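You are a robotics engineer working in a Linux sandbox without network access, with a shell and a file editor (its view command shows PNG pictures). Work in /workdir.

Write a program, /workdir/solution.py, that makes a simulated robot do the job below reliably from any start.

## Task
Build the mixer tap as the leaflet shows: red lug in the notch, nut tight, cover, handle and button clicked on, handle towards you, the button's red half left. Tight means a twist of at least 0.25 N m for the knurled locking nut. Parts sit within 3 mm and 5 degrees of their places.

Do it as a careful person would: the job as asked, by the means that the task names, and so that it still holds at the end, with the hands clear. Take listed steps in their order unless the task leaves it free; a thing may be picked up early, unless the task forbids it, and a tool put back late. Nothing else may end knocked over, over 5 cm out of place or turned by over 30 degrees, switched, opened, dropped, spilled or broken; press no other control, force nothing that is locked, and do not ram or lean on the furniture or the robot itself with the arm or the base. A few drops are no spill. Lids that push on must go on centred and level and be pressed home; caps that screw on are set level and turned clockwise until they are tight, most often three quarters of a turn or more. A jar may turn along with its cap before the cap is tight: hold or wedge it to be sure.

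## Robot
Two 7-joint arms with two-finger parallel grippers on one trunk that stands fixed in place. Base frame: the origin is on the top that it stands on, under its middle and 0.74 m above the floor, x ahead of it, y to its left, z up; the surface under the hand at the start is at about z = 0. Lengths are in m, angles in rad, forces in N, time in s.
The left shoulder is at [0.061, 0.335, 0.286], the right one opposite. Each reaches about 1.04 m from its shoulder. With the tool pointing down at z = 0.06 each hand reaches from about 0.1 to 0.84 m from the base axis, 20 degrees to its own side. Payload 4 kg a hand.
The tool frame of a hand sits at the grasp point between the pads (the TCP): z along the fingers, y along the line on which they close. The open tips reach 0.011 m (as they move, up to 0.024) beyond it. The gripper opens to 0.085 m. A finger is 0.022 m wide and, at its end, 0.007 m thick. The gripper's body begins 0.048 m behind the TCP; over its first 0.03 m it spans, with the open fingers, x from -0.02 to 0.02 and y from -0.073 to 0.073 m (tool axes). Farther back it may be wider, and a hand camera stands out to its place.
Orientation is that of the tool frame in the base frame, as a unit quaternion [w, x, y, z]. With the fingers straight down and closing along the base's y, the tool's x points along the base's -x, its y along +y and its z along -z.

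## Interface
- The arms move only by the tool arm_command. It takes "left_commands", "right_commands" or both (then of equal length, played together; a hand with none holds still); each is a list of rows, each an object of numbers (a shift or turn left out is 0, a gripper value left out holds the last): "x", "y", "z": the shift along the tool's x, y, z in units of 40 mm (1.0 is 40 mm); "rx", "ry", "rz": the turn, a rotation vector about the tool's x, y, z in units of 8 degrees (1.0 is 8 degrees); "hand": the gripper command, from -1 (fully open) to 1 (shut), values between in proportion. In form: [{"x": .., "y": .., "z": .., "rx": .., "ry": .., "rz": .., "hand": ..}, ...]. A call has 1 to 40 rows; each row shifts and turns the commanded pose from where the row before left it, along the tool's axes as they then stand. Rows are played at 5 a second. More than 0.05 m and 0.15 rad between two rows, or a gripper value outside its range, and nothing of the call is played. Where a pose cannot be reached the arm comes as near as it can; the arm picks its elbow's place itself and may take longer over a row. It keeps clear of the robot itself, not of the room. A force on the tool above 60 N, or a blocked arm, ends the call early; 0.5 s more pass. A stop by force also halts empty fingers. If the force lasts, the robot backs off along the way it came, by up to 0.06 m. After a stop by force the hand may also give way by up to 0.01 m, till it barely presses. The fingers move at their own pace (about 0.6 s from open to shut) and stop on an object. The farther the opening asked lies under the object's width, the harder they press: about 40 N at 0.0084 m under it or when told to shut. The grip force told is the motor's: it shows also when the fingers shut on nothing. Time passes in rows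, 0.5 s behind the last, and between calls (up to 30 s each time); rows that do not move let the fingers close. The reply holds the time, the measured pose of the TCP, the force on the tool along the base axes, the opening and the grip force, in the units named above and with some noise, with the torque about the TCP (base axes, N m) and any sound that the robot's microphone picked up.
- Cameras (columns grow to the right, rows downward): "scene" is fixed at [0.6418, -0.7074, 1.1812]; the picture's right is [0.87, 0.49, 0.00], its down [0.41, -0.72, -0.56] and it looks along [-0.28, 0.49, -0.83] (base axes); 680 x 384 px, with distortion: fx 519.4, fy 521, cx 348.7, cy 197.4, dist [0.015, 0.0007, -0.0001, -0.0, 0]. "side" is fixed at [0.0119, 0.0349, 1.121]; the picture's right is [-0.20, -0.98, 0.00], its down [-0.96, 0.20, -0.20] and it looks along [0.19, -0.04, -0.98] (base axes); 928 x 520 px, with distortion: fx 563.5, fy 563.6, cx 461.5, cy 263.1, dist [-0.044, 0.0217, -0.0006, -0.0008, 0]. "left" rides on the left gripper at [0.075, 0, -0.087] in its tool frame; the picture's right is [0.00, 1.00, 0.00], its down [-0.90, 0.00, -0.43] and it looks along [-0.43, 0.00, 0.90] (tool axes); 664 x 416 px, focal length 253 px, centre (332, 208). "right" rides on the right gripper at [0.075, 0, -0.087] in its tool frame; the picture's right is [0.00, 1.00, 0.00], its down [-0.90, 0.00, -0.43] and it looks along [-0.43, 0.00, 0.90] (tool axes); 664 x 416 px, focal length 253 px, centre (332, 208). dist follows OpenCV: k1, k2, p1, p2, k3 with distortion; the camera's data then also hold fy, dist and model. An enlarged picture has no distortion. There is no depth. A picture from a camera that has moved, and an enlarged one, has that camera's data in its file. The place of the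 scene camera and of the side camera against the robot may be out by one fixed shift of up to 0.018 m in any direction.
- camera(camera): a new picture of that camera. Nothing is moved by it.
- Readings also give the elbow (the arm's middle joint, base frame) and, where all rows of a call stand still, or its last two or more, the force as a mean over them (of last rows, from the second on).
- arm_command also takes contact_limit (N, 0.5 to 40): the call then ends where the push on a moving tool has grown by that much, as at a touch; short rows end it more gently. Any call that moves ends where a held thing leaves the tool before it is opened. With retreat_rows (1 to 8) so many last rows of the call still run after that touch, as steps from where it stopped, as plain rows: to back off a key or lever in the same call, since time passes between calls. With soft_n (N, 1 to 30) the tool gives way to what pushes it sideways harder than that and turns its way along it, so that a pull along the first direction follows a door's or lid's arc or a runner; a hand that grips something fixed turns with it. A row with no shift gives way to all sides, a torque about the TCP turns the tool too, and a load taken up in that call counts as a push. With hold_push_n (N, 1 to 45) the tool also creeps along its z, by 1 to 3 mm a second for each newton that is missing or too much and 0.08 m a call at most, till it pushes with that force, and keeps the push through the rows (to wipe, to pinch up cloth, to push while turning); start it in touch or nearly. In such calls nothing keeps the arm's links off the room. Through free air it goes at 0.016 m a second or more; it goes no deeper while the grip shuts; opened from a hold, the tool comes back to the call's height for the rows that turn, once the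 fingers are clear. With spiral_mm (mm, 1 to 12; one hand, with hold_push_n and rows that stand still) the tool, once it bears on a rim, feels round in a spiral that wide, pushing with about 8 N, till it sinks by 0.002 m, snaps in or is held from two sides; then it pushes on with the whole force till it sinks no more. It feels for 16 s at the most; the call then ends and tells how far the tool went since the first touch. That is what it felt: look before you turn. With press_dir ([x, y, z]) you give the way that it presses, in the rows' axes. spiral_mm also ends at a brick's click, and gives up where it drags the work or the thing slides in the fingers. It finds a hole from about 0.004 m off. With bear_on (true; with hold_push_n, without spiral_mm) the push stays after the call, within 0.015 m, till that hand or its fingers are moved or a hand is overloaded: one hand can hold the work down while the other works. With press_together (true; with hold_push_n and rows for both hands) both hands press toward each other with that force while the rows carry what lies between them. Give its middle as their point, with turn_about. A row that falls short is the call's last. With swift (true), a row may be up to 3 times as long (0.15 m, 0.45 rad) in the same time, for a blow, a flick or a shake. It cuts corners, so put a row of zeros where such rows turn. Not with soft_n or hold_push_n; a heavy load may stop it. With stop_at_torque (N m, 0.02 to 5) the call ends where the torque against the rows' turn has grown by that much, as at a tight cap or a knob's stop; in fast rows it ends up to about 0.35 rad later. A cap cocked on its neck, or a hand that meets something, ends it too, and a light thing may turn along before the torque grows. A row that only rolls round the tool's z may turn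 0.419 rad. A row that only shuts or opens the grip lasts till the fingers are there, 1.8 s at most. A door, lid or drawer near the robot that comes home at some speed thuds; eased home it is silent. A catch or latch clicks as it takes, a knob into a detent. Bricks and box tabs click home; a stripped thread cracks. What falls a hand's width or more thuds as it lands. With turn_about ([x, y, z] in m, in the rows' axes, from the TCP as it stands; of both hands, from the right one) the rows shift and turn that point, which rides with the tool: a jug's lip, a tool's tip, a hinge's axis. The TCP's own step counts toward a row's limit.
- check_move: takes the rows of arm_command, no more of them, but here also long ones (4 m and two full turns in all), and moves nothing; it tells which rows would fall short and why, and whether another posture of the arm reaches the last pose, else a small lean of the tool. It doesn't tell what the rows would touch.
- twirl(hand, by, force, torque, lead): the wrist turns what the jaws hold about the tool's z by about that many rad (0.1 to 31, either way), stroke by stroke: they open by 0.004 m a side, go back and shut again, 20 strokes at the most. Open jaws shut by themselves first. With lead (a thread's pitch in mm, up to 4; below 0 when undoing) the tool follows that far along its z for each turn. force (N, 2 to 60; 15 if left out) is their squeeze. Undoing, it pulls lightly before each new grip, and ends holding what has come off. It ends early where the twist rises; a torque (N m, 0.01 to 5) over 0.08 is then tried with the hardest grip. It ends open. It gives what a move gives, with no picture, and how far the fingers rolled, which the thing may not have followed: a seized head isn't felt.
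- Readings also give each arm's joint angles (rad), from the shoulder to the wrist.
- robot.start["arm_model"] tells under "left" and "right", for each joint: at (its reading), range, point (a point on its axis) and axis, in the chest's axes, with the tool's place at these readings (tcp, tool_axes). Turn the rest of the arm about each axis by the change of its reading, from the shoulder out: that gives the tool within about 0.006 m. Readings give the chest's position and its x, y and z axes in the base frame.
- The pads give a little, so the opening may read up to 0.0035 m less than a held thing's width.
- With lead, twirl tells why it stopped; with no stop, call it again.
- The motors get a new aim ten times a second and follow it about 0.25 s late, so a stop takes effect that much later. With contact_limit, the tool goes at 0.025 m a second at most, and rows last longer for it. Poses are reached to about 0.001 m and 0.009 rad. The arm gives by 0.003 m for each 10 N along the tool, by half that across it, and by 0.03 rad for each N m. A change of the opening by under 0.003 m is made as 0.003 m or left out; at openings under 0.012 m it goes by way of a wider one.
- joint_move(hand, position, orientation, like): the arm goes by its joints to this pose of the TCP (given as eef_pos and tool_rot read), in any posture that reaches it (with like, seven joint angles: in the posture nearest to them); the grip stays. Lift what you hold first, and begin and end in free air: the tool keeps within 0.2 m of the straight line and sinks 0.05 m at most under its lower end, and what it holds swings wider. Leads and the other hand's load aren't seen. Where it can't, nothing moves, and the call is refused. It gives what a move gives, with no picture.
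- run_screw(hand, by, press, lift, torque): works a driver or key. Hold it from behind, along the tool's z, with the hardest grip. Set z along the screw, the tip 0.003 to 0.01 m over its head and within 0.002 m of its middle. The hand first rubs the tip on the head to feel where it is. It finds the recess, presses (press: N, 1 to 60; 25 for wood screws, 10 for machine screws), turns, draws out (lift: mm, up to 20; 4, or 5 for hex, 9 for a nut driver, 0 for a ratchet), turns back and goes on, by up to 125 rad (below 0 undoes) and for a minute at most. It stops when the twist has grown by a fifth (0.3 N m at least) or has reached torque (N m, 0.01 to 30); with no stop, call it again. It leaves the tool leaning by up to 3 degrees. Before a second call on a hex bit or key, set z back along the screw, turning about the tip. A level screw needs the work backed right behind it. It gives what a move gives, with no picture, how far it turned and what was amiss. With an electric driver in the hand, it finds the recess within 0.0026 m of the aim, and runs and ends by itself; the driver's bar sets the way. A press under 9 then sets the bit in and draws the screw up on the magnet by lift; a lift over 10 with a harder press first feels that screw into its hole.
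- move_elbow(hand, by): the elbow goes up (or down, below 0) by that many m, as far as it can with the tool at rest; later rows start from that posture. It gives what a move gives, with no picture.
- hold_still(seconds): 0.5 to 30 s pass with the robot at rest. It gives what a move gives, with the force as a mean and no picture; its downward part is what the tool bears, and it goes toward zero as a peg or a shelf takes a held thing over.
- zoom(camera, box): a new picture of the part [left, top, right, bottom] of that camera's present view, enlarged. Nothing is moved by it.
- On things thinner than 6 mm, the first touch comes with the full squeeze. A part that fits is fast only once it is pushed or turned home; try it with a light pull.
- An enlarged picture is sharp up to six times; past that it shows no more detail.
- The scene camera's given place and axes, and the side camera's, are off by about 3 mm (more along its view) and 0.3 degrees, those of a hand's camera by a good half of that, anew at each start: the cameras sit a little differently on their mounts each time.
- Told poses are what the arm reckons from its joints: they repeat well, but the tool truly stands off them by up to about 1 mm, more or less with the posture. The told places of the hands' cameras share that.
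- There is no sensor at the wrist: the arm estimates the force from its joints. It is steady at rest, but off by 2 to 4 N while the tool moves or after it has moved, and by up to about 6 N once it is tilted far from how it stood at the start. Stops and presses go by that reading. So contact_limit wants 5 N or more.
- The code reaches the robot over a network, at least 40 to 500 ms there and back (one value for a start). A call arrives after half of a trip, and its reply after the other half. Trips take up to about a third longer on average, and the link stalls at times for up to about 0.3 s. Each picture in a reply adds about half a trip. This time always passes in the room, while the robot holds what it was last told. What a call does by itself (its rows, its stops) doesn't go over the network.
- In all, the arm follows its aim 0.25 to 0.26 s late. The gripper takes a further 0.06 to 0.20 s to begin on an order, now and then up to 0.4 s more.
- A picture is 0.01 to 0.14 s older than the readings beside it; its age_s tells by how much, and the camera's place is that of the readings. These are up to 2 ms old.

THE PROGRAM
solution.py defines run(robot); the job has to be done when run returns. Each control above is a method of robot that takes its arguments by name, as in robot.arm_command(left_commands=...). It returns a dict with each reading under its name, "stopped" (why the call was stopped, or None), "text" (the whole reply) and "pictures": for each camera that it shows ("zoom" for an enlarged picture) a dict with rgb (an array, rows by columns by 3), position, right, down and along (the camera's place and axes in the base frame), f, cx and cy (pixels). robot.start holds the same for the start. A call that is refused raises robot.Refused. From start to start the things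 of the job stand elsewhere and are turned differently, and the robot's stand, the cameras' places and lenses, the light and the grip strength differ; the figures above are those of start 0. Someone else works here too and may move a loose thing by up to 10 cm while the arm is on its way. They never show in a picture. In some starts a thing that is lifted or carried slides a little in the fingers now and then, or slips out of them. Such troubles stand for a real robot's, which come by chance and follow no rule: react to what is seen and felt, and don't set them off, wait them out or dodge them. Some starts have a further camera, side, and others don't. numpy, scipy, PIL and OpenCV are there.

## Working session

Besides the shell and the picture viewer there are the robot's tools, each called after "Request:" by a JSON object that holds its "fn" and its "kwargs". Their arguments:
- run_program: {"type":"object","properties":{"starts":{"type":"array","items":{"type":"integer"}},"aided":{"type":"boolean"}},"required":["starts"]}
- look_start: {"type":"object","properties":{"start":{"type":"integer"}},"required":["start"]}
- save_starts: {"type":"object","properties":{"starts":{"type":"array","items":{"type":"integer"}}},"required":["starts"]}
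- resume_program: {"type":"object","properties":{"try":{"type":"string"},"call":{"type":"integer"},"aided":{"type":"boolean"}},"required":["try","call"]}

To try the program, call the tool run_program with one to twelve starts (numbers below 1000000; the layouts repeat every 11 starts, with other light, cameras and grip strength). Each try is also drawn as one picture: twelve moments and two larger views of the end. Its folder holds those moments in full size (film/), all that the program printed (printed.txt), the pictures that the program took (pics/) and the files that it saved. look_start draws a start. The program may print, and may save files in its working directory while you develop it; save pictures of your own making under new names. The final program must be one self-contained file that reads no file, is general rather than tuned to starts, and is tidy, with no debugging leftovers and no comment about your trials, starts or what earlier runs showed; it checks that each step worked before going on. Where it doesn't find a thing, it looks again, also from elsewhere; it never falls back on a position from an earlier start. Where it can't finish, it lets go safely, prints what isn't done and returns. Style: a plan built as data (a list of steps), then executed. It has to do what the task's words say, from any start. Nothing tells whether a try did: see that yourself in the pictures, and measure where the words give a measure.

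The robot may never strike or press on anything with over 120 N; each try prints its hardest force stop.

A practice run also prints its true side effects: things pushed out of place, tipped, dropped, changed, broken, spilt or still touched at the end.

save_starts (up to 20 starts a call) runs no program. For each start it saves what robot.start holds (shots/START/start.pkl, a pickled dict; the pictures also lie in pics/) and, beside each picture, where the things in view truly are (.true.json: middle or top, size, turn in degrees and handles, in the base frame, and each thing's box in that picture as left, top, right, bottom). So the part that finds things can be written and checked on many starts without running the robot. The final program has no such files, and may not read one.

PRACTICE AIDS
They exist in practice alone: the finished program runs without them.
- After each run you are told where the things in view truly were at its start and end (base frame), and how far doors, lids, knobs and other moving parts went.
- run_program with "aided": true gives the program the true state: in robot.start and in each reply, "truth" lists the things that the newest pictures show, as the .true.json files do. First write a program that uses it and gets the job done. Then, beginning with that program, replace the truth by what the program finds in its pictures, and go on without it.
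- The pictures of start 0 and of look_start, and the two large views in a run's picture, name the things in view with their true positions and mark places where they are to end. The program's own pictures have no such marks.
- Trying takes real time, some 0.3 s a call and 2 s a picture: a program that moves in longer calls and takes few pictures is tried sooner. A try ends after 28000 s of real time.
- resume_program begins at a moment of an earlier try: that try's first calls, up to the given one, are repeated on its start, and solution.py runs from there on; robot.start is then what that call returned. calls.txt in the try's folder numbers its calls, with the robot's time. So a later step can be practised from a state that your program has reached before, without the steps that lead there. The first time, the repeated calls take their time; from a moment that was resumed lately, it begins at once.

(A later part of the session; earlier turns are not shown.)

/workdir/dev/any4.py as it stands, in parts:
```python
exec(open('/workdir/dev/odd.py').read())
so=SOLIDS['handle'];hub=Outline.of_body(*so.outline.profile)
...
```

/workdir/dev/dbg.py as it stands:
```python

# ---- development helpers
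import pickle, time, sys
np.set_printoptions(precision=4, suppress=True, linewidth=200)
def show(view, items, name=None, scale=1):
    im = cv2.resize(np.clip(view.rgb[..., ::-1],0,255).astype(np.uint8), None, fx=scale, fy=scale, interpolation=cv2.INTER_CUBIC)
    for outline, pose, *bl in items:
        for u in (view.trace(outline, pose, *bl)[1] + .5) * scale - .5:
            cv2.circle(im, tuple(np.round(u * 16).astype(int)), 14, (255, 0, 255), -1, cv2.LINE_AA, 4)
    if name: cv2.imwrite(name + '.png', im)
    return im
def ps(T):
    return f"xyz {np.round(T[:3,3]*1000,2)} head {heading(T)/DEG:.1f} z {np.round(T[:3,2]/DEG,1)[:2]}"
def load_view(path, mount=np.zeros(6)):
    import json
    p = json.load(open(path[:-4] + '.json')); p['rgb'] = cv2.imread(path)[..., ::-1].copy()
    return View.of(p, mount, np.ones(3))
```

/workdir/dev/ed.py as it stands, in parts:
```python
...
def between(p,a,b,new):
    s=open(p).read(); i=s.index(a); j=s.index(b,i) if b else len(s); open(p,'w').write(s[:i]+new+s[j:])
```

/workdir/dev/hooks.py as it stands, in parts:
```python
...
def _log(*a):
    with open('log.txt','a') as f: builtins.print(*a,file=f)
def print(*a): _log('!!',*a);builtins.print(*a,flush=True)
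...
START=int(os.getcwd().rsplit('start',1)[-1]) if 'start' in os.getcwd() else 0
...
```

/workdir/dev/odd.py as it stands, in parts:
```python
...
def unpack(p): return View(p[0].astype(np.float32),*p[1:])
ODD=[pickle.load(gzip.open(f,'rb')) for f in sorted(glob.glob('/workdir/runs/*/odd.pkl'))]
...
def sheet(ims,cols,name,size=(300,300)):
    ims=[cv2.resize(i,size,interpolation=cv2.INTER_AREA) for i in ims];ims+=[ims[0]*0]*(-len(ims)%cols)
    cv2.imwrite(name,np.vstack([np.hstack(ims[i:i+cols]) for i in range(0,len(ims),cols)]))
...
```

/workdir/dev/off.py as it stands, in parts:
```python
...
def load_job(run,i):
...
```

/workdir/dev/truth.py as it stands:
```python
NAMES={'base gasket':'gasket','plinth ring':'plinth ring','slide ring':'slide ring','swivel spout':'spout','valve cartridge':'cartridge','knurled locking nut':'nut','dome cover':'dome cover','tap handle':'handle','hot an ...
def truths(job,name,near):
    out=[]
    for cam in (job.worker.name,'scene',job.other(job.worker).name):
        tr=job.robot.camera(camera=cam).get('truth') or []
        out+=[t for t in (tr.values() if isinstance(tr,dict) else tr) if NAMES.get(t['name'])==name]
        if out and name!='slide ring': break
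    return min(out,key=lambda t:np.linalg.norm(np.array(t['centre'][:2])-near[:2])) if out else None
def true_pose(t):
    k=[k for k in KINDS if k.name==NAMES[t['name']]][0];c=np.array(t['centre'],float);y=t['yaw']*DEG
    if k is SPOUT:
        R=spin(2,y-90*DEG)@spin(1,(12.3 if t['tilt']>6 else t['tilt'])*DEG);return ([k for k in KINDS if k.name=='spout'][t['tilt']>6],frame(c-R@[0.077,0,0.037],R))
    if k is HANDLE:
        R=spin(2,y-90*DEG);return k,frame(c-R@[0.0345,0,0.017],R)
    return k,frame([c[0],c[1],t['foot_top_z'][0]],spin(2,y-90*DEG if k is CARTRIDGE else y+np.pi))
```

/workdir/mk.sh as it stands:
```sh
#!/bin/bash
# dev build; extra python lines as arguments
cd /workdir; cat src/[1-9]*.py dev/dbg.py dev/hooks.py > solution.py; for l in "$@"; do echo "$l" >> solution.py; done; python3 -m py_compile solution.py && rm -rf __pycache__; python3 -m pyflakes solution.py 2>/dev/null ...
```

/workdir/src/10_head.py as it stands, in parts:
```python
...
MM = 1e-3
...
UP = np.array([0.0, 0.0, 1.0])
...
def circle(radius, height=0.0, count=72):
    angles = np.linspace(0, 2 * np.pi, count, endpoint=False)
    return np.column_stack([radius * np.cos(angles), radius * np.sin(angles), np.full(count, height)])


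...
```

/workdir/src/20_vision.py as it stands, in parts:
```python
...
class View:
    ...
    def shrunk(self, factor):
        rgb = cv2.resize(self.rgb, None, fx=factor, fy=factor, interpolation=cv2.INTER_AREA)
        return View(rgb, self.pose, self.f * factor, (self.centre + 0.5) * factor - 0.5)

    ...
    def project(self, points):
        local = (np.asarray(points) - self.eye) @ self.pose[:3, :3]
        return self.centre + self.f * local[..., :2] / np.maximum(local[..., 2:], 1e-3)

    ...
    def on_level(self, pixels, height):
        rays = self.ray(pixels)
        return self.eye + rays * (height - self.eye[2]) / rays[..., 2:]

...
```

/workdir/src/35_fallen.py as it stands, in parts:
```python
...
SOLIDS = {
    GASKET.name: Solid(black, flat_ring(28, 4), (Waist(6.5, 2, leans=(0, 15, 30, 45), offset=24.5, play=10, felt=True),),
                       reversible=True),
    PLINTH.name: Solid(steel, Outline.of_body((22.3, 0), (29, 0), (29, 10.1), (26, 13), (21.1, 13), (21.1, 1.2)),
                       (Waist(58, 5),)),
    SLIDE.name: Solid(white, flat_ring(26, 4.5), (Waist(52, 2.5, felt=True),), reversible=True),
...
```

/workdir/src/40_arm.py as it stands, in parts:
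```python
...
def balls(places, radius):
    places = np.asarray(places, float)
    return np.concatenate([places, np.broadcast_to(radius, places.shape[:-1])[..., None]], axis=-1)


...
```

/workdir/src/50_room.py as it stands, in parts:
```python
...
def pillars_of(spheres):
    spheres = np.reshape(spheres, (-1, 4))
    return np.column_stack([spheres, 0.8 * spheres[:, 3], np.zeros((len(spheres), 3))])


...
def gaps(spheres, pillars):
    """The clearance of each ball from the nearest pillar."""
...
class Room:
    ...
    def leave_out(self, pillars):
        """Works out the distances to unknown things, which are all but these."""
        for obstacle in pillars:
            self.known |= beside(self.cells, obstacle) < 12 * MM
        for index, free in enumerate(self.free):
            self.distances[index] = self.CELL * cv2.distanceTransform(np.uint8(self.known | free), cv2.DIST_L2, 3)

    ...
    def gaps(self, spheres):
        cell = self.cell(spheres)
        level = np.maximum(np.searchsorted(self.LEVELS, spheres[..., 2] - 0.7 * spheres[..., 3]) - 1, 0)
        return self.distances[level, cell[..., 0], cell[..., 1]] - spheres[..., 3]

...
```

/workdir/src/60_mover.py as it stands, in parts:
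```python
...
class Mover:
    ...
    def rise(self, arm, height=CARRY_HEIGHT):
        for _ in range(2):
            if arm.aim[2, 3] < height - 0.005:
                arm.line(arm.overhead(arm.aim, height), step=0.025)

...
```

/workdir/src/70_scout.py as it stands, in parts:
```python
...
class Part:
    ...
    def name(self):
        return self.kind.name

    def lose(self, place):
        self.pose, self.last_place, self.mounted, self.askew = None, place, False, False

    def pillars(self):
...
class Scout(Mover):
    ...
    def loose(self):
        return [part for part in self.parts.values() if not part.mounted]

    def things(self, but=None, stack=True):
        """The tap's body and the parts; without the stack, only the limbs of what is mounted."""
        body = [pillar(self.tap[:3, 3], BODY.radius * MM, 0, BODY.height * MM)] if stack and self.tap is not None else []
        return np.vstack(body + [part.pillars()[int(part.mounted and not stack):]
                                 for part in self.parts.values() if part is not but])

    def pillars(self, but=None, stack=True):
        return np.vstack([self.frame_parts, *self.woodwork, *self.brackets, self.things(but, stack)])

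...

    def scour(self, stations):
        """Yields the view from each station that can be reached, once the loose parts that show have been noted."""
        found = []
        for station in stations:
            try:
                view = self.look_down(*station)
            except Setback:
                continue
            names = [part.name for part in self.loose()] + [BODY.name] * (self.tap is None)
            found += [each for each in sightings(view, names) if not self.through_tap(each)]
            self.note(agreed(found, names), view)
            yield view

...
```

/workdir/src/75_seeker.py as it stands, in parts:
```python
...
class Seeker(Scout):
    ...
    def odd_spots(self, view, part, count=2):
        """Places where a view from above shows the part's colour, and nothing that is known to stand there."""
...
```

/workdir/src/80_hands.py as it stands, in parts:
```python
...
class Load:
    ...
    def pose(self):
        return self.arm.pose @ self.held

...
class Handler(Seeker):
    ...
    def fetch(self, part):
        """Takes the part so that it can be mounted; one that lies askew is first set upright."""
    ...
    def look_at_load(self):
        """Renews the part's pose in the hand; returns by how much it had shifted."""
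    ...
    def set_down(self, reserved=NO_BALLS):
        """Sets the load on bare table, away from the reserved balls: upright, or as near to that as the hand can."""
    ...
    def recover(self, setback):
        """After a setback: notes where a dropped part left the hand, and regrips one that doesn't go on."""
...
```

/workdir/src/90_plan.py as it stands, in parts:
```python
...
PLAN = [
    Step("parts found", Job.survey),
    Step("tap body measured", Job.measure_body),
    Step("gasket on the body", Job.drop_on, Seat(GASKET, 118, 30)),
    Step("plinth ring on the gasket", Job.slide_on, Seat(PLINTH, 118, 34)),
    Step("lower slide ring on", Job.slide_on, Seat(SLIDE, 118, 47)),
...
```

```bash
cd /workdir && for r in runs/0{3[5-9],4[0-6]}_start*; do n=$(grep -c '^!!' $r/log.txt 2>/dev/null); echo "$r $(grep '^!!' $r/log.txt 2>/dev/null | cut -c4-90 | tr '\n' '|' | cut -c1-260)"; done; cat dev/odd.py dev/off.py dev/ed.py
```

```text
runs/035_start40 error out/side -0.1 -0.8 held side -60|(np.float64(78.71389667047173), np.float64(0.0)) xyz [179.09 103.51 108.39] head 136.0 |The tap is built.|
runs/035_start41 error out/side -0.4 0.7 held side 47|(np.float64(-0.974848809142996), np.float64(0.0)) xyz [255.27 -98.8   29.28] head -179.|The tap is built.|
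runs/035_start42 error out/side 0.8 -0.2 held side 31|(np.float64(23.10065521795748), np.float64(0.0)) xyz [ 254.63 -100.19   53.36] head -17|The tap is built.|
runs/035_start43 gasket on the body: the part slipped out of the fingers|Not done: gasket on the body; plinth ring on the gasket; lower slide ring on; room made|
runs/035_start46 error out/side -0.7 0.3 held side -73|(np.float64(-0.39972322284206535), np.float64(-0.0)) xyz [254.59   0.74  29.89] head 17|The tap is built.|
runs/035_start47 error out/side 0.8 0.2 held side 30|(np.float64(-0.20541920306503883), np.float64(0.0)) xyz [ 256.13 -101.05   29.69] head |The tap is built.|
runs/036_start40 gasket on the body: the gasket isn't in the fingers|Not done: gasket on the body; plinth ring on the gasket; lower slide ring on; room made|
runs/037_start40 w20 0.0205 0.0|w24 0.0239 0.1|w28 0.0279 0.0|w32 0.0332 0.1|wlift 0.0332 0.0|wx28 0.0276 0.1|wx24 0.0236 0.1|
runs/038_start40 gasket on the body: the gasket isn't to be seen on the tap|Not done: gasket on the body; plinth ring on the gasket; lower slide ring on; room made|
runs/038_start41 (np.float64(-0.5824800899778514), np.float64(-0.0)) xyz [255.34 -98.91  29.68] head 179|The tap is built.|
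runs/038_start42 (np.float64(-0.5568869300204837), np.float64(0.0)) xyz [ 254.78 -100.     29.69] head -|The tap is built.|
runs/038_start44 (np.float64(76.47417483726491), np.float64(-0.0)) xyz [ 253.35 -100.51  106.39] head 17|The tap is built.|
runs/038_start45 gasket on the body: the gasket isn't to be seen on the tap|Not done: gasket on the body; plinth ring on the gasket; lower slide ring on; room made|
runs/038_start46 (np.float64(79.47456577633629), np.float64(-0.0)) xyz [255.08   0.97 109.77] head -179.|The tap is built.|
runs/038_start47 (np.float64(-0.24902509564917255), np.float64(0.0)) xyz [ 255.32 -101.54   29.68] head |The tap is built.|
runs/038_start48 (np.float64(-0.23166734063504585), np.float64(-0.0)) xyz [205.55 -51.17  29.84] head 17|The tap is built.|
runs/038_start49 (np.float64(79.80455915116217), np.float64(-0.0)) xyz [255.57  -0.76 109.97] head 179.4|The tap is built.|
runs/039_start40 w58 0.0589 1.6|w55 0.0536 3.2|w52 0.0533 1.8|w49 0.0493 1.8|wlift 0.0487 0.1|wx53 0.0536 0.0|
runs/040_start40 gasket on the body: the gasket isn't to be seen on the tap|Not done: gasket on the body; plinth ring on the gasket; lower slide ring on; room made|
runs/040_start41 (np.float64(80.04085045068585), np.float64(-0.0)) xyz [255.5  -99.61 110.31] head 179.8|The tap is built.|
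runs/040_start44 gasket on the body: the part slipped out of the fingers|Not done: gasket on the body; plinth ring on the gasket; lower slide ring on; room made|
runs/040_start45 gasket on the body: the gasket isn't to be seen on the tap|Not done: gasket on the body; plinth ring on the gasket; lower slide ring on; room made|
runs/040_start46 (np.float64(-0.3740242975222678), np.float64(-0.0)) xyz [254.22   1.78  29.89] head -17|The tap is built.|
runs/040_start49 (np.float64(-0.08035242772576334), np.float64(0.0)) xyz [255.62   0.25  30.1 ] head -18|The tap is built.|
runs/041_start41 up 17 the fingers met something on their way to the gasket|up 30 w 9.1 tips 0.0 out -1.0 side -0.2 tilt 0.8|up 12.5 the fingers met something on their way to the gasket|up soft 30 the fingers met something on their way to the gasket|lean 17 the arm fell short|
runs/042_start41 up 17 w 9.1 tips 0.0 out 1.4 side 1.1 tilt 0.4|up 30 w 9.1 tips 0.0 out 0.7 side 0.4 tilt 0.7|up 12.5 w 9.1 tips 0.0 out 0.6 side 0.5 tilt 0.3|up soft 30 w 9.1 tips 0.0 out 0.4 side 0.1 tilt 0.3|lean 17 w 5.6 tips 0.0 out 0.2 side -0.2 tilt 0.1|lean 30 w 5.9 t
runs/043_start41 
runs/044_start41 {'up': [0.7, 0.4, -7.0, 0.3, -7.0, -3.6, 0.9, 0.8, -4.6], 'lean': [0.6, 0.1, 0.1, 0.2, |
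runs/045_start40 (np.float64(0.18100468325119023), np.float64(0.0)) xyz [178.48 103.64  29.86] head 135.|The tap is built.|
runs/045_start42 (np.float64(-0.8462151292209715), np.float64(0.0)) xyz [ 254.83 -101.01   29.45] head -|The tap is built.|
runs/045_start43 (np.float64(-0.005161176769911263), np.float64(-0.0)) xyz [254.22 199.93  30.14] head 1|The tap is built.|
runs/045_start44 (np.float64(11.378147433122452), np.float64(-0.0)) xyz [256.09 -98.04  41.57] head 179.|The tap is built.|
runs/045_start45 (np.float64(7.894565292289685), np.float64(-0.0)) xyz [204.46 -50.55  37.91] head 179.9|The tap is built.|
runs/045_start46 (np.float64(79.94608732812944), np.float64(-0.0)) xyz [255.94   0.18 109.95] head 178.0|The tap is built.|
runs/046_start50 The tap is built.|
runs/046_start51 plinth ring on the gasket: the part slipped out of the fingers|cartridge in, its red lug in the notch: the part slipped out of the fingers|The tap is built.|
runs/046_start52 The tap is built.|
runs/046_start53 button clicked on, red half left: the button isn't in the fingers|button clicked on, red half left: the button isn't to be seen on the tap|button clicked on, red half left: the button isn't where it was seen|button clicked on, red half left: the button isn't w
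runs/046_start54 The tap is built.|
runs/046_start55 The tap is built.|
runs/046_start56 nut tight: the part slipped out of the fingers|The tap is built.|
runs/046_start57 The tap is built.|
exec(open('/workdir/dev/off.py').read())
def unpack(p): return View(p[0].astype(np.float32),*p[1:])
ODD=[pickle.load(gzip.open(f,'rb')) for f in sorted(glob.glob('/workdir/runs/*/odd.pkl'))]
CLOSE=[(n,t,[unpack(v) for v in vs]) for d in ODD for n,t,vs in d['close']]
def sheet(ims,cols,name,size=(300,300)):
    ims=[cv2.resize(i,size,interpolation=cv2.INTER_AREA) for i in ims];ims+=[ims[0]*0]*(-len(ims)%cols)
    cv2.imwrite(name,np.vstack([np.hstack(ims[i:i+cols]) for i in range(0,len(ims),cols)]))
def sq(im,f=1.0):
    h,w=im.shape[:2];s=int(h*f/2);return im[h//2-s:h//2+s,w//2-s:w//2+s]
import os,glob,gzip
os.environ['SRC']=' '.join(sorted(f[9:] for f in glob.glob('/workdir/src/[1-9]*.py')))+' dev/dbg.py'
exec(open('/workdir/dev/lib.py').read())
class Fake:
    Refused=Exception
def load_job(run,i):
    st=pickle.load(gzip.open(f'/workdir/runs/{run}/state{i}.pkl','rb'))
    r=Fake();r.start=pickle.load(open('/workdir/shots/0/start.pkl','rb'));r.start.update(st['start'])
    job=Job(r,[s.seat for s in PLAN if s.seat]);job.tap=st['tap']
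    for p,(k,*x) in zip(job.parts.values(),st['parts']): p.kind=KINDS[k];p.pose,p.last_place,p.mounted,p.clicked=x[:4]
    for a,x in zip(job.arms,st['arms']): a.mount,a.tap,a.gain=x
    job.room.free,job.room.known=st['room'];job.note_fixtures();job.woodwork=st.get('woodwork',job.woodwork)
    return job
def sub(p,old,new):
    s=open(p).read(); assert s.count(old)==1,(p,old,s.count(old)); open(p,'w').write(s.replace(old,new))
def between(p,a,b,new):
    s=open(p).read(); i=s.index(a); j=s.index(b,i) if b else len(s); open(p,'w').write(s[:i]+new+s[j:])
```

View /workdir/my/spots.png

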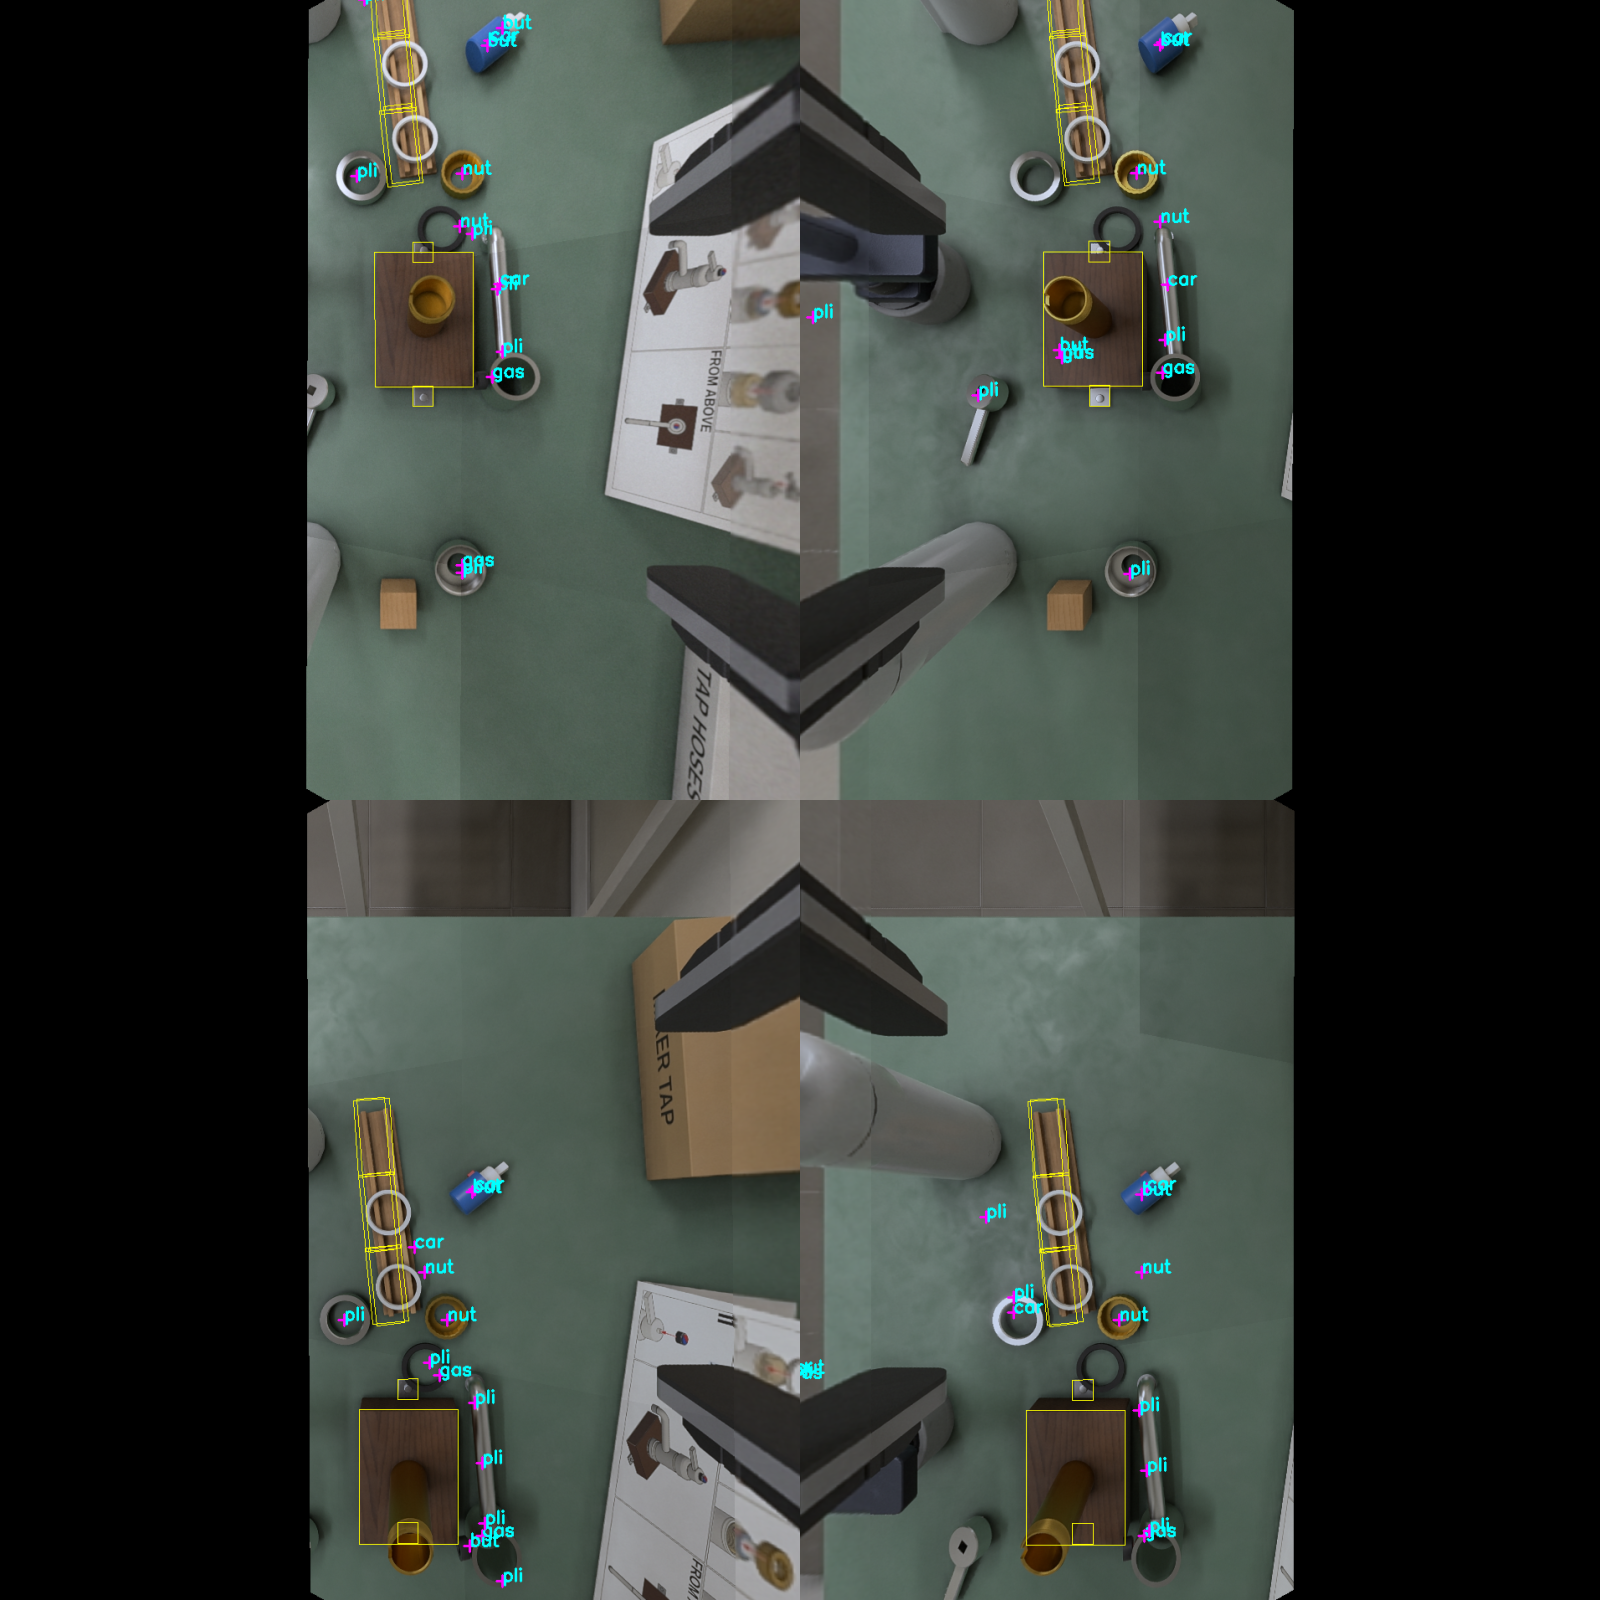

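```bash
cd /workdir && python3 - <<'E'
exec(open('dev/ed.py').read())
between('src/75_seeker.py','    def odd_spots','    def look_round','''    def odd_spots(self, view, part, count=2):
        """Places where a view from above shows edges and the part's colour, and nothing is known to stand."""
        small = view.shrunk(1 / 3)
        edged = cv2.dilate(np.linalg.norm(small.directions, axis=-1), np.ones((3, 3))) > 0.8
        pixels = np.argwhere(edged & (SOLIDS[part.name].colour(small.rgb) > 0.5))
        sights = balls([small.on_level(pixels[:, ::-1], height) for height in np.arange(0.003, 0.4, 0.012)], 0)
        known = np.vstack([self.frame_parts, *self.brackets, self.things(),
                           *(pillars_of(arm.all_balls(arm.joints)) for arm in self.arms)])
        new = (self.room.gaps(sights) > 0).all(0)
        new[new] = (gaps(sights[:, new], known) > 4 * MM).all(0)
        marked, spots = np.zeros(edged.shape), []
        marked[tuple(pixels[new].T)] = 0.15 / np.hypot(0.15, np.linalg.norm((sights[0, new, :3] - part.last_place)[:, :2], axis=1))
        spread = np.hypot(part.kind.radius, part.kind.height / 2) / 3
        for _ in range(count):
            _, area, _, pixel = cv2.minMaxLoc(cv2.GaussianBlur(marked, (0, 0), spread) * 2 * np.pi * spread ** 2)
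            if area > spread:
                spots.append(small.on_level(pixel, 0.02) * [1, 1, 0])
            cv2.circle(marked, pixel, int(1.5 * spread), 0, -1)
        return spots

''')
E
cat > dev/any5.py <<'E'
exec(open('/workdir/dev/odd.py').read())
import sys
n=int(sys.argv[1]);run=('048_start1','048_start2','048_start4')[n]
job=load_job(run,2);d=ODD[n]
class FA:
    def __init__(s,b): s.b=b;s.joints=None
    def all_balls(s,j): return s.b
ims=[]
truth={nm:np.array(t['centre']) for nm,t,vs in d['close']};print(truth)
for p,ab in d['stations']:
    v=unpack(p);job.arms=[FA(b) for b in ab];im=show(v,[])
    for part in job.loose():
        if part.name not in truth or part.name=='slide ring': continue
        for o in job.loose():
            if o.name in truth and o.name!='slide ring':
                t=[t for nm,t,vs in d['close'] if nm==o.name][0]
                exec(open('/workdir/dev/truth.py').read());o.pose=true_pose(t)[1]
        part.pose=None;part.last_place=truth[part.name]+[0.05,0.03,0]
        for i,s in enumerate(job.odd_spots(v,part,2)):
            u=tuple(v.project(s+UP*0.02).astype(int));cv2.drawMarker(im,u,(255,0,255),0,14,2);cv2.putText(im,part.name[:3]+str(i),u,0,0.7,(255,255,0),2)
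    ims.append(im[100:-100,100:-100])
sheet(ims,2,'my/spots.png',(700,700))
E
python3 dev/any5.py 0
```

```text
{'gasket': array([0.225, 0.062, 0.004]), 'plinth ring': array([0.132, 0.121, 0.007]), 'cartridge': array([0.289, 0.279, 0.016]), 'nut': array([0.249, 0.124, 0.008]), 'dome cover': array([ 0.245, -0.332,  0.012]), 'handle': array([ 0.067, -0.163,  0.014]), 'button': array([ 0.265, -0.119,  0.039])}
```

View /workdir/my/spots.png

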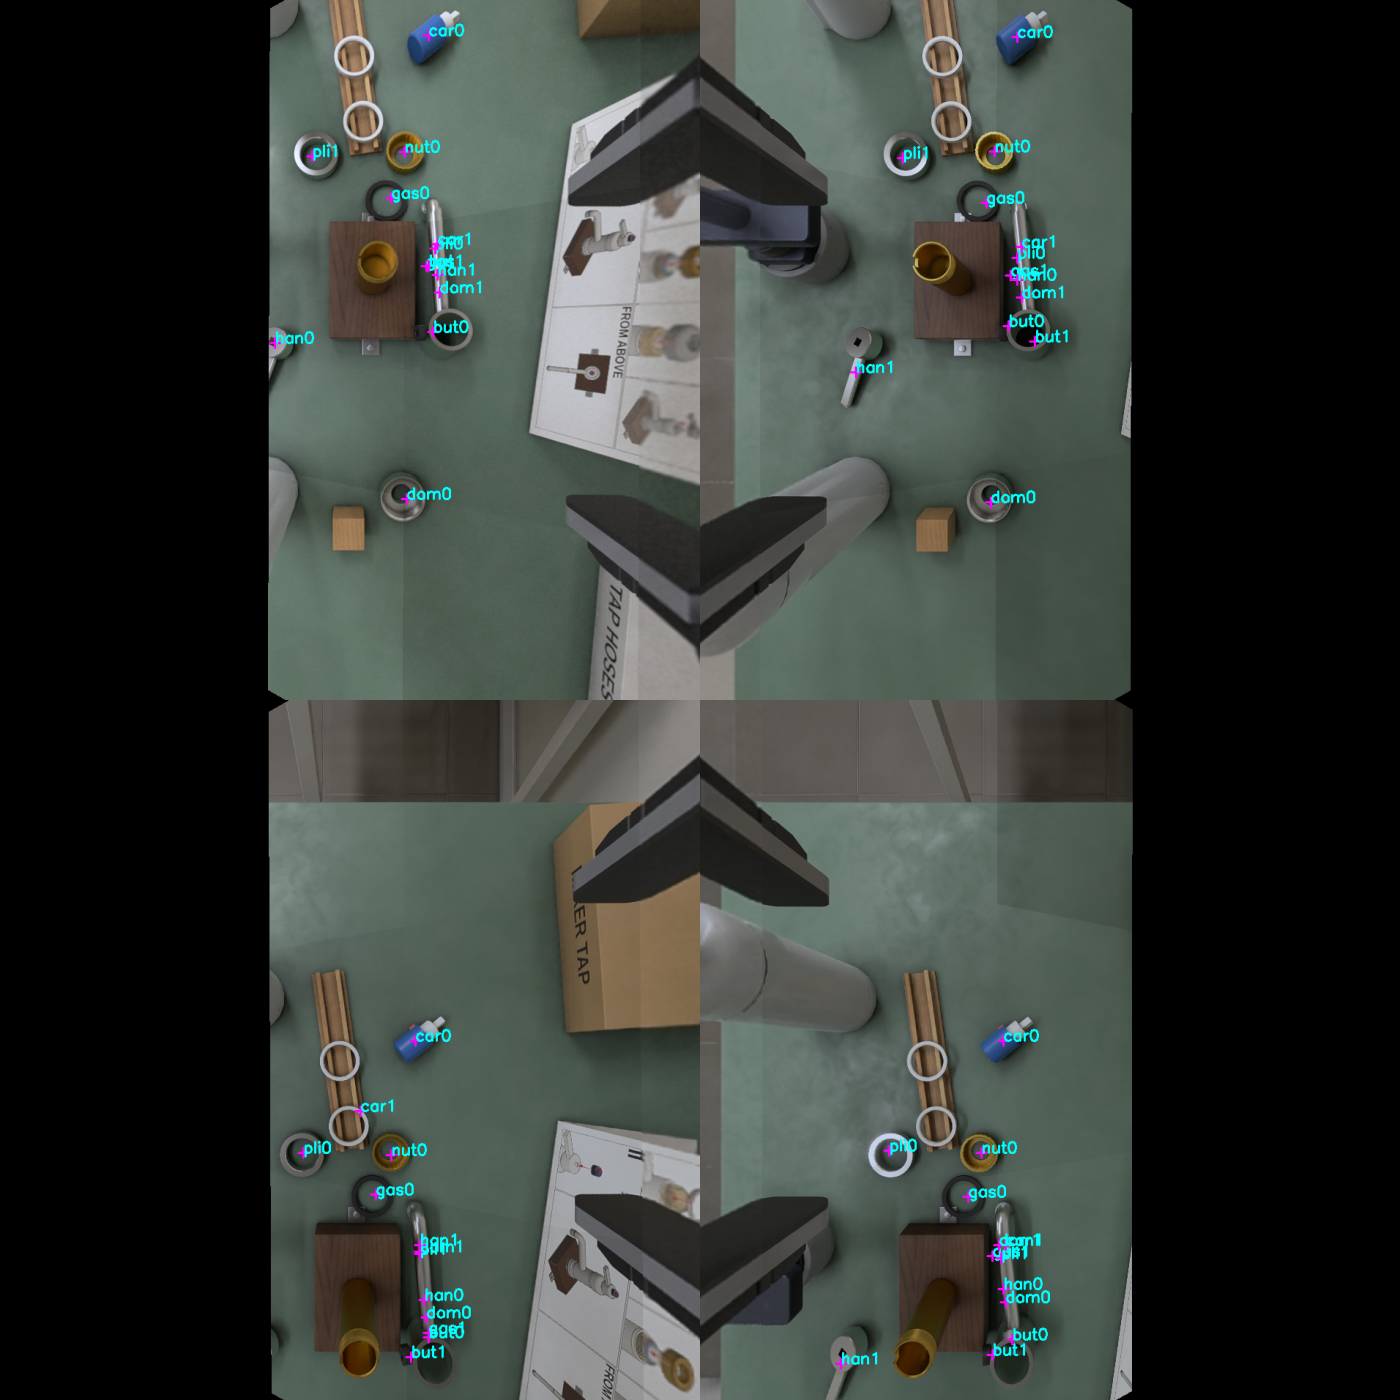

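```bash
cd /workdir && cat dev/w2.py; for r in 049_start1 050_start2 051_start4; do echo == $r; cut -c1-200 runs/$r/printed.txt | head -20; done
```

```text
import gzip
RESUME=(f'runs/048_start{START}',2);STOP=3
def pack(v): return (np.clip(v.rgb,0,255).astype(np.uint8),v.pose,v.f,v.centre)
def TWEAK(job):
    data=dict(stations=[],close=[]);seen={}
    for arm in job.arms: job.rise(arm)
    for st in STATIONS:
        v=job.look_down(*st);data['stations'].append((pack(v),[a.all_balls(a.joints) for a in job.arms]))
        tr=job.robot.camera(camera=job.worker.name)['truth']
        for t in (tr.values() if isinstance(tr,dict) else tr):
            if t['name'] in NAMES: seen[(t['name'],round(t['centre'][1],2))]=t
    for t in seen.values():
        name=NAMES[t['name']];c=np.array(t['centre'])
        if name=='spout' or (t['tilt']<2 and name not in('gasket',)): continue
        print(t)
        hs,ys=grid((0.1,0.13,0.17,0.21),YAWS)
        poses=np.array([[hands_down(c*[1,1,0]+UP*z,y+d*DEG) for z,d in((CARRY_HEIGHT,0),(h,0),(h,100),(h,200))] for h,y in zip(hs,ys)])
        tap=[pillar(job.tap[:3,3],0.03,0,0.125),pillar(job.tap[:3, 3], 3 * MM, 0, 0.03, heading(job.tap), (0.052, 0.072))]
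        try: route=job.take(r for arm in job.arms for r in routes(arm,poses,hand_balls(FULL_OPENING),np.vstack([job.frame_parts,*tap]),job.room,8*hs))
        except Setback as e: print(e);continue
        views=[]
        for p in route.poses[1:]:
            route.arm.move(p);views.append(pack(route.arm.zoom(c,0.085 if name=='handle' else 0.06)))
        data['close'].append((name,t,views))
    data['truth']=list(seen.values())
    pickle.dump(data,gzip.open('odd.pkl','wb',1));raise SystemExit
== 049_start1
{'name': 'base gasket', 'centre': [0.225, 0.062, 0.004], 'size': [0.054, 0.054, 0.004], 'yaw': -162.0, 'tilt': 177, 'foot_top_z': [-0.001, 0.008]}
{'name': 'plinth ring', 'centre': [0.132, 0.121, 0.007], 'size': [0.056, 0.056, 0.013], 'yaw': 151.0, 'tilt': 180, 'foot_top_z': [0.0, 0.013]}
{'name': 'valve cartridge', 'centre': [0.289, 0.279, 0.016], 'size': [0.033, 0.036, 0.072], 'yaw': 129.0, 'tilt': 90, 'foot_top_z': [-0.005, 0.037]}
{'name': 'knurled locking nut', 'centre': [0.249, 0.124, 0.008], 'size': [0.048, 0.048, 0.015], 'yaw': 169.0, 'tilt': 180, 'foot_top_z': [0.0, 0.015]}
{'name': 'dome cover', 'centre': [0.245, -0.332, 0.012], 'size': [0.055, 0.055, 0.024], 'yaw': 147.0, 'tilt': 180, 'foot_top_z': [0.0, 0.025]}
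{'name': 'tap handle', 'centre': [0.067, -0.163, 0.014], 'size': [0.04, 0.109, 0.034], 'yaw': 156.0, 'tilt': 161, 'foot_top_z': [-0.012, 0.041]}
{'name': 'hot and cold button', 'centre': [0.265, -0.119, 0.039], 'size': [0.02, 0.02, 0.011], 'yaw': -88.0, 'tilt': 101, 'foot_top_z': [0.028, 0.05]}
== 050_start2
{'name': 'base gasket', 'centre': [0.234, 0.334, 0.016], 'size': [0.054, 0.054, 0.004], 'yaw': -108.0, 'tilt': 0, 'foot_top_z': [0.014, 0.018]}
{'name': 'plinth ring', 'centre': [0.278, 0.167, 0.007], 'size': [0.056, 0.056, 0.013], 'yaw': 175.0, 'tilt': 180, 'foot_top_z': [0.0, 0.013]}
{'name': 'valve cartridge', 'centre': [0.106, 0.038, 0.015], 'size': [0.033, 0.036, 0.072], 'yaw': -163.0, 'tilt': 90, 'foot_top_z': [-0.009, 0.04]}
{'name': 'knurled locking nut', 'centre': [0.136, 0.048, 0.022], 'size': [0.048, 0.048, 0.015], 'yaw': -84.0, 'tilt': 40, 'foot_top_z': [-0.003, 0.047]}
{'name': 'dome cover', 'centre': [0.284, -0.151, 0.028], 'size': [0.055, 0.055, 0.024], 'yaw': 160.0, 'tilt': 109, 'foot_top_z': [-0.006, 0.061]}
{'name': 'tap handle', 'centre': [0.251, -0.165, 0.015], 'size': [0.04, 0.109, 0.034], 'yaw': -95.0, 'tilt': 90, 'foot_top_z': [-0.012, 0.042]}
== 051_start4
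{'name': 'base gasket', 'centre': [0.202, 0.205, 0.021], 'size': [0.054, 0.054, 0.004], 'yaw': -106.0, 'tilt': 0, 'foot_top_z': [0.018, 0.023]}
{'name': 'plinth ring', 'centre': [0.158, 0.218, 0.009], 'size': [0.056, 0.056, 0.013], 'yaw': 82.0, 'tilt': 174, 'foot_top_z': [0.0, 0.019]}
{'name': 'valve cartridge', 'centre': [0.286, 0.186, 0.018], 'size': [0.033, 0.036, 0.072], 'yaw': -95.0, 'tilt': 90, 'foot_top_z': [-0.002, 0.038]}
{'name': 'knurled locking nut', 'centre': [0.36, 0.024, 0.025], 'size': [0.048, 0.048, 0.015], 'yaw': 137.0, 'tilt': 90, 'foot_top_z': [-0.007, 0.057]}
{'name': 'dome cover', 'centre': [0.287, -0.214, 0.015], 'size': [0.055, 0.055, 0.024], 'yaw': 24.0, 'tilt': 169, 'foot_top_z': [-0.003, 0.033]}
{'name': 'tap handle', 'centre': [0.235, -0.172, 0.014], 'size': [0.04, 0.109, 0.034], 'yaw': -104.0, 'tilt': 176, 'foot_top_z': [-0.007, 0.034]}
{'name': 'hot and cold button', 'centre': [0.22, -0.257, 0.006], 'size': [0.02, 0.02, 0.011], 'yaw': -102.0, 'tilt': 180, 'foot_top_z': [0.0, 0.011]}
```

```bash
cd /workdir && cat > dev/w4.py <<'E'
import gzip
RESUME=(f'runs/048_start{START}',2);STOP=3
ORDER=(9,8,11,3,2,12,13)
def TWEAK(job):
    d=pickle.load(gzip.open('/workdir/runs/'+{1:'049_start1',2:'050_start2',4:'051_start4'}[START]+'/odd.pkl','rb'))
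    for arm in job.arms: job.rise(arm)
    free=job.loose()
    for t in d['truth']:
        c=[p for p in free if p.name==NAMES[t['name']]]
        if not c: continue
        p=min(c,key=lambda p:np.linalg.norm(p.pose[:2,3]-t['centre'][:2]));free.remove(p)
        k,P=true_pose(t)
        if p.name=='slide ring': p.pose[:3,3]=P[:3,3]
        else: p.kind,p.pose=k,P
    job.room.leave_out(job.pillars())
    for i in ORDER:
        part=job.parts[PLAN[i].seat];place=part.pose[:3,3].copy();part.lose(place+[0.02,0.02,0.1]);_log('=====',part.name,'call',_CALLS[0])
        setback=None
        for rep in range(4):
            try:
                if setback: job.recover(setback)
                if not job.load: job.fetch(part)
                job.look_at_load();job.set_down();break
            except Setback as e:
                print(part.name,e);setback=e
                if isinstance(e,Missing): break
        if job.load:
            try: job.set_down()
            except Setback as e: print('stuck',e);raise SystemExit
        job.rise(job.worker,0.2);t=truths(job,part.name,place);print(part.name,'=>',t and (t['centre'],t['tilt']),'t',job.arms[0].readings['time_s'])
        if part.pose is None and t: part.kind,part.pose=true_pose(t)
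    raise SystemExit
E
./mk.sh "$(cat dev/truth.py dev/w4.py)"
```

```text
(no output)
```

Request:
{"fn": "resume_program", "kwargs": {"try": "048_start1", "call": 368, "aided": true}}

```text
start 1: the program ran to its end; ended at 3921 s after 1296 calls; force stops 0; side effects: none; picture: runs/053_start1/film.png
truly, at the start (base frame, m): base gasket middle [0.168, 0.331, 0.016], turned -85.0 degrees; plinth ring middle [0.076, 0.201, 0.007], turned -134.0 degrees; slide ring middle [0.175, 0.245, 0.016], turned -85.0 degrees; swivel spout middle [0.372, -0.063, 0.025], turned -178.0 degrees; slide ring middle [0.183, 0.16, 0.016], turned -85.0 degrees; valve cartridge middle [0.252, 0.268, 0.036], turned -156.0 degrees; knurled locking nut middle [0.305, 0.115, 0.008], turned -144.0 degrees; dome cover middle [0.295, -0.397, 0.012], turned -138.0 degrees; tap handle middle [0.18, -0.289, 0.017], turned 110.0 degrees; hot and cold button middle [0.416, -0.338, 0.006], turned -84.0 degrees; tap carton middle [0.58, 0.42, 0.035], turned -86.0 degrees; mixer tap leaflet middle [0.543, -0.056, 0.133], turned -98.0 degrees
truly, at the end (base frame, m): 
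nut => ([0.397, 0.231, 0.008], 0) t 746.8
cartridge => ([0.291, 0.314, 0.036], 0) t 922.0
dome cover not found: dome cover
dome cover => ([0.245, -0.332, 0.012], 180) t 1664.1
plinth ring => ([0.36, 0.12, 0.007], 0) t 1849.4
gasket => None t 1927.9
handle => None t 2202.4
button not found: button
button => None t 3908.5
```

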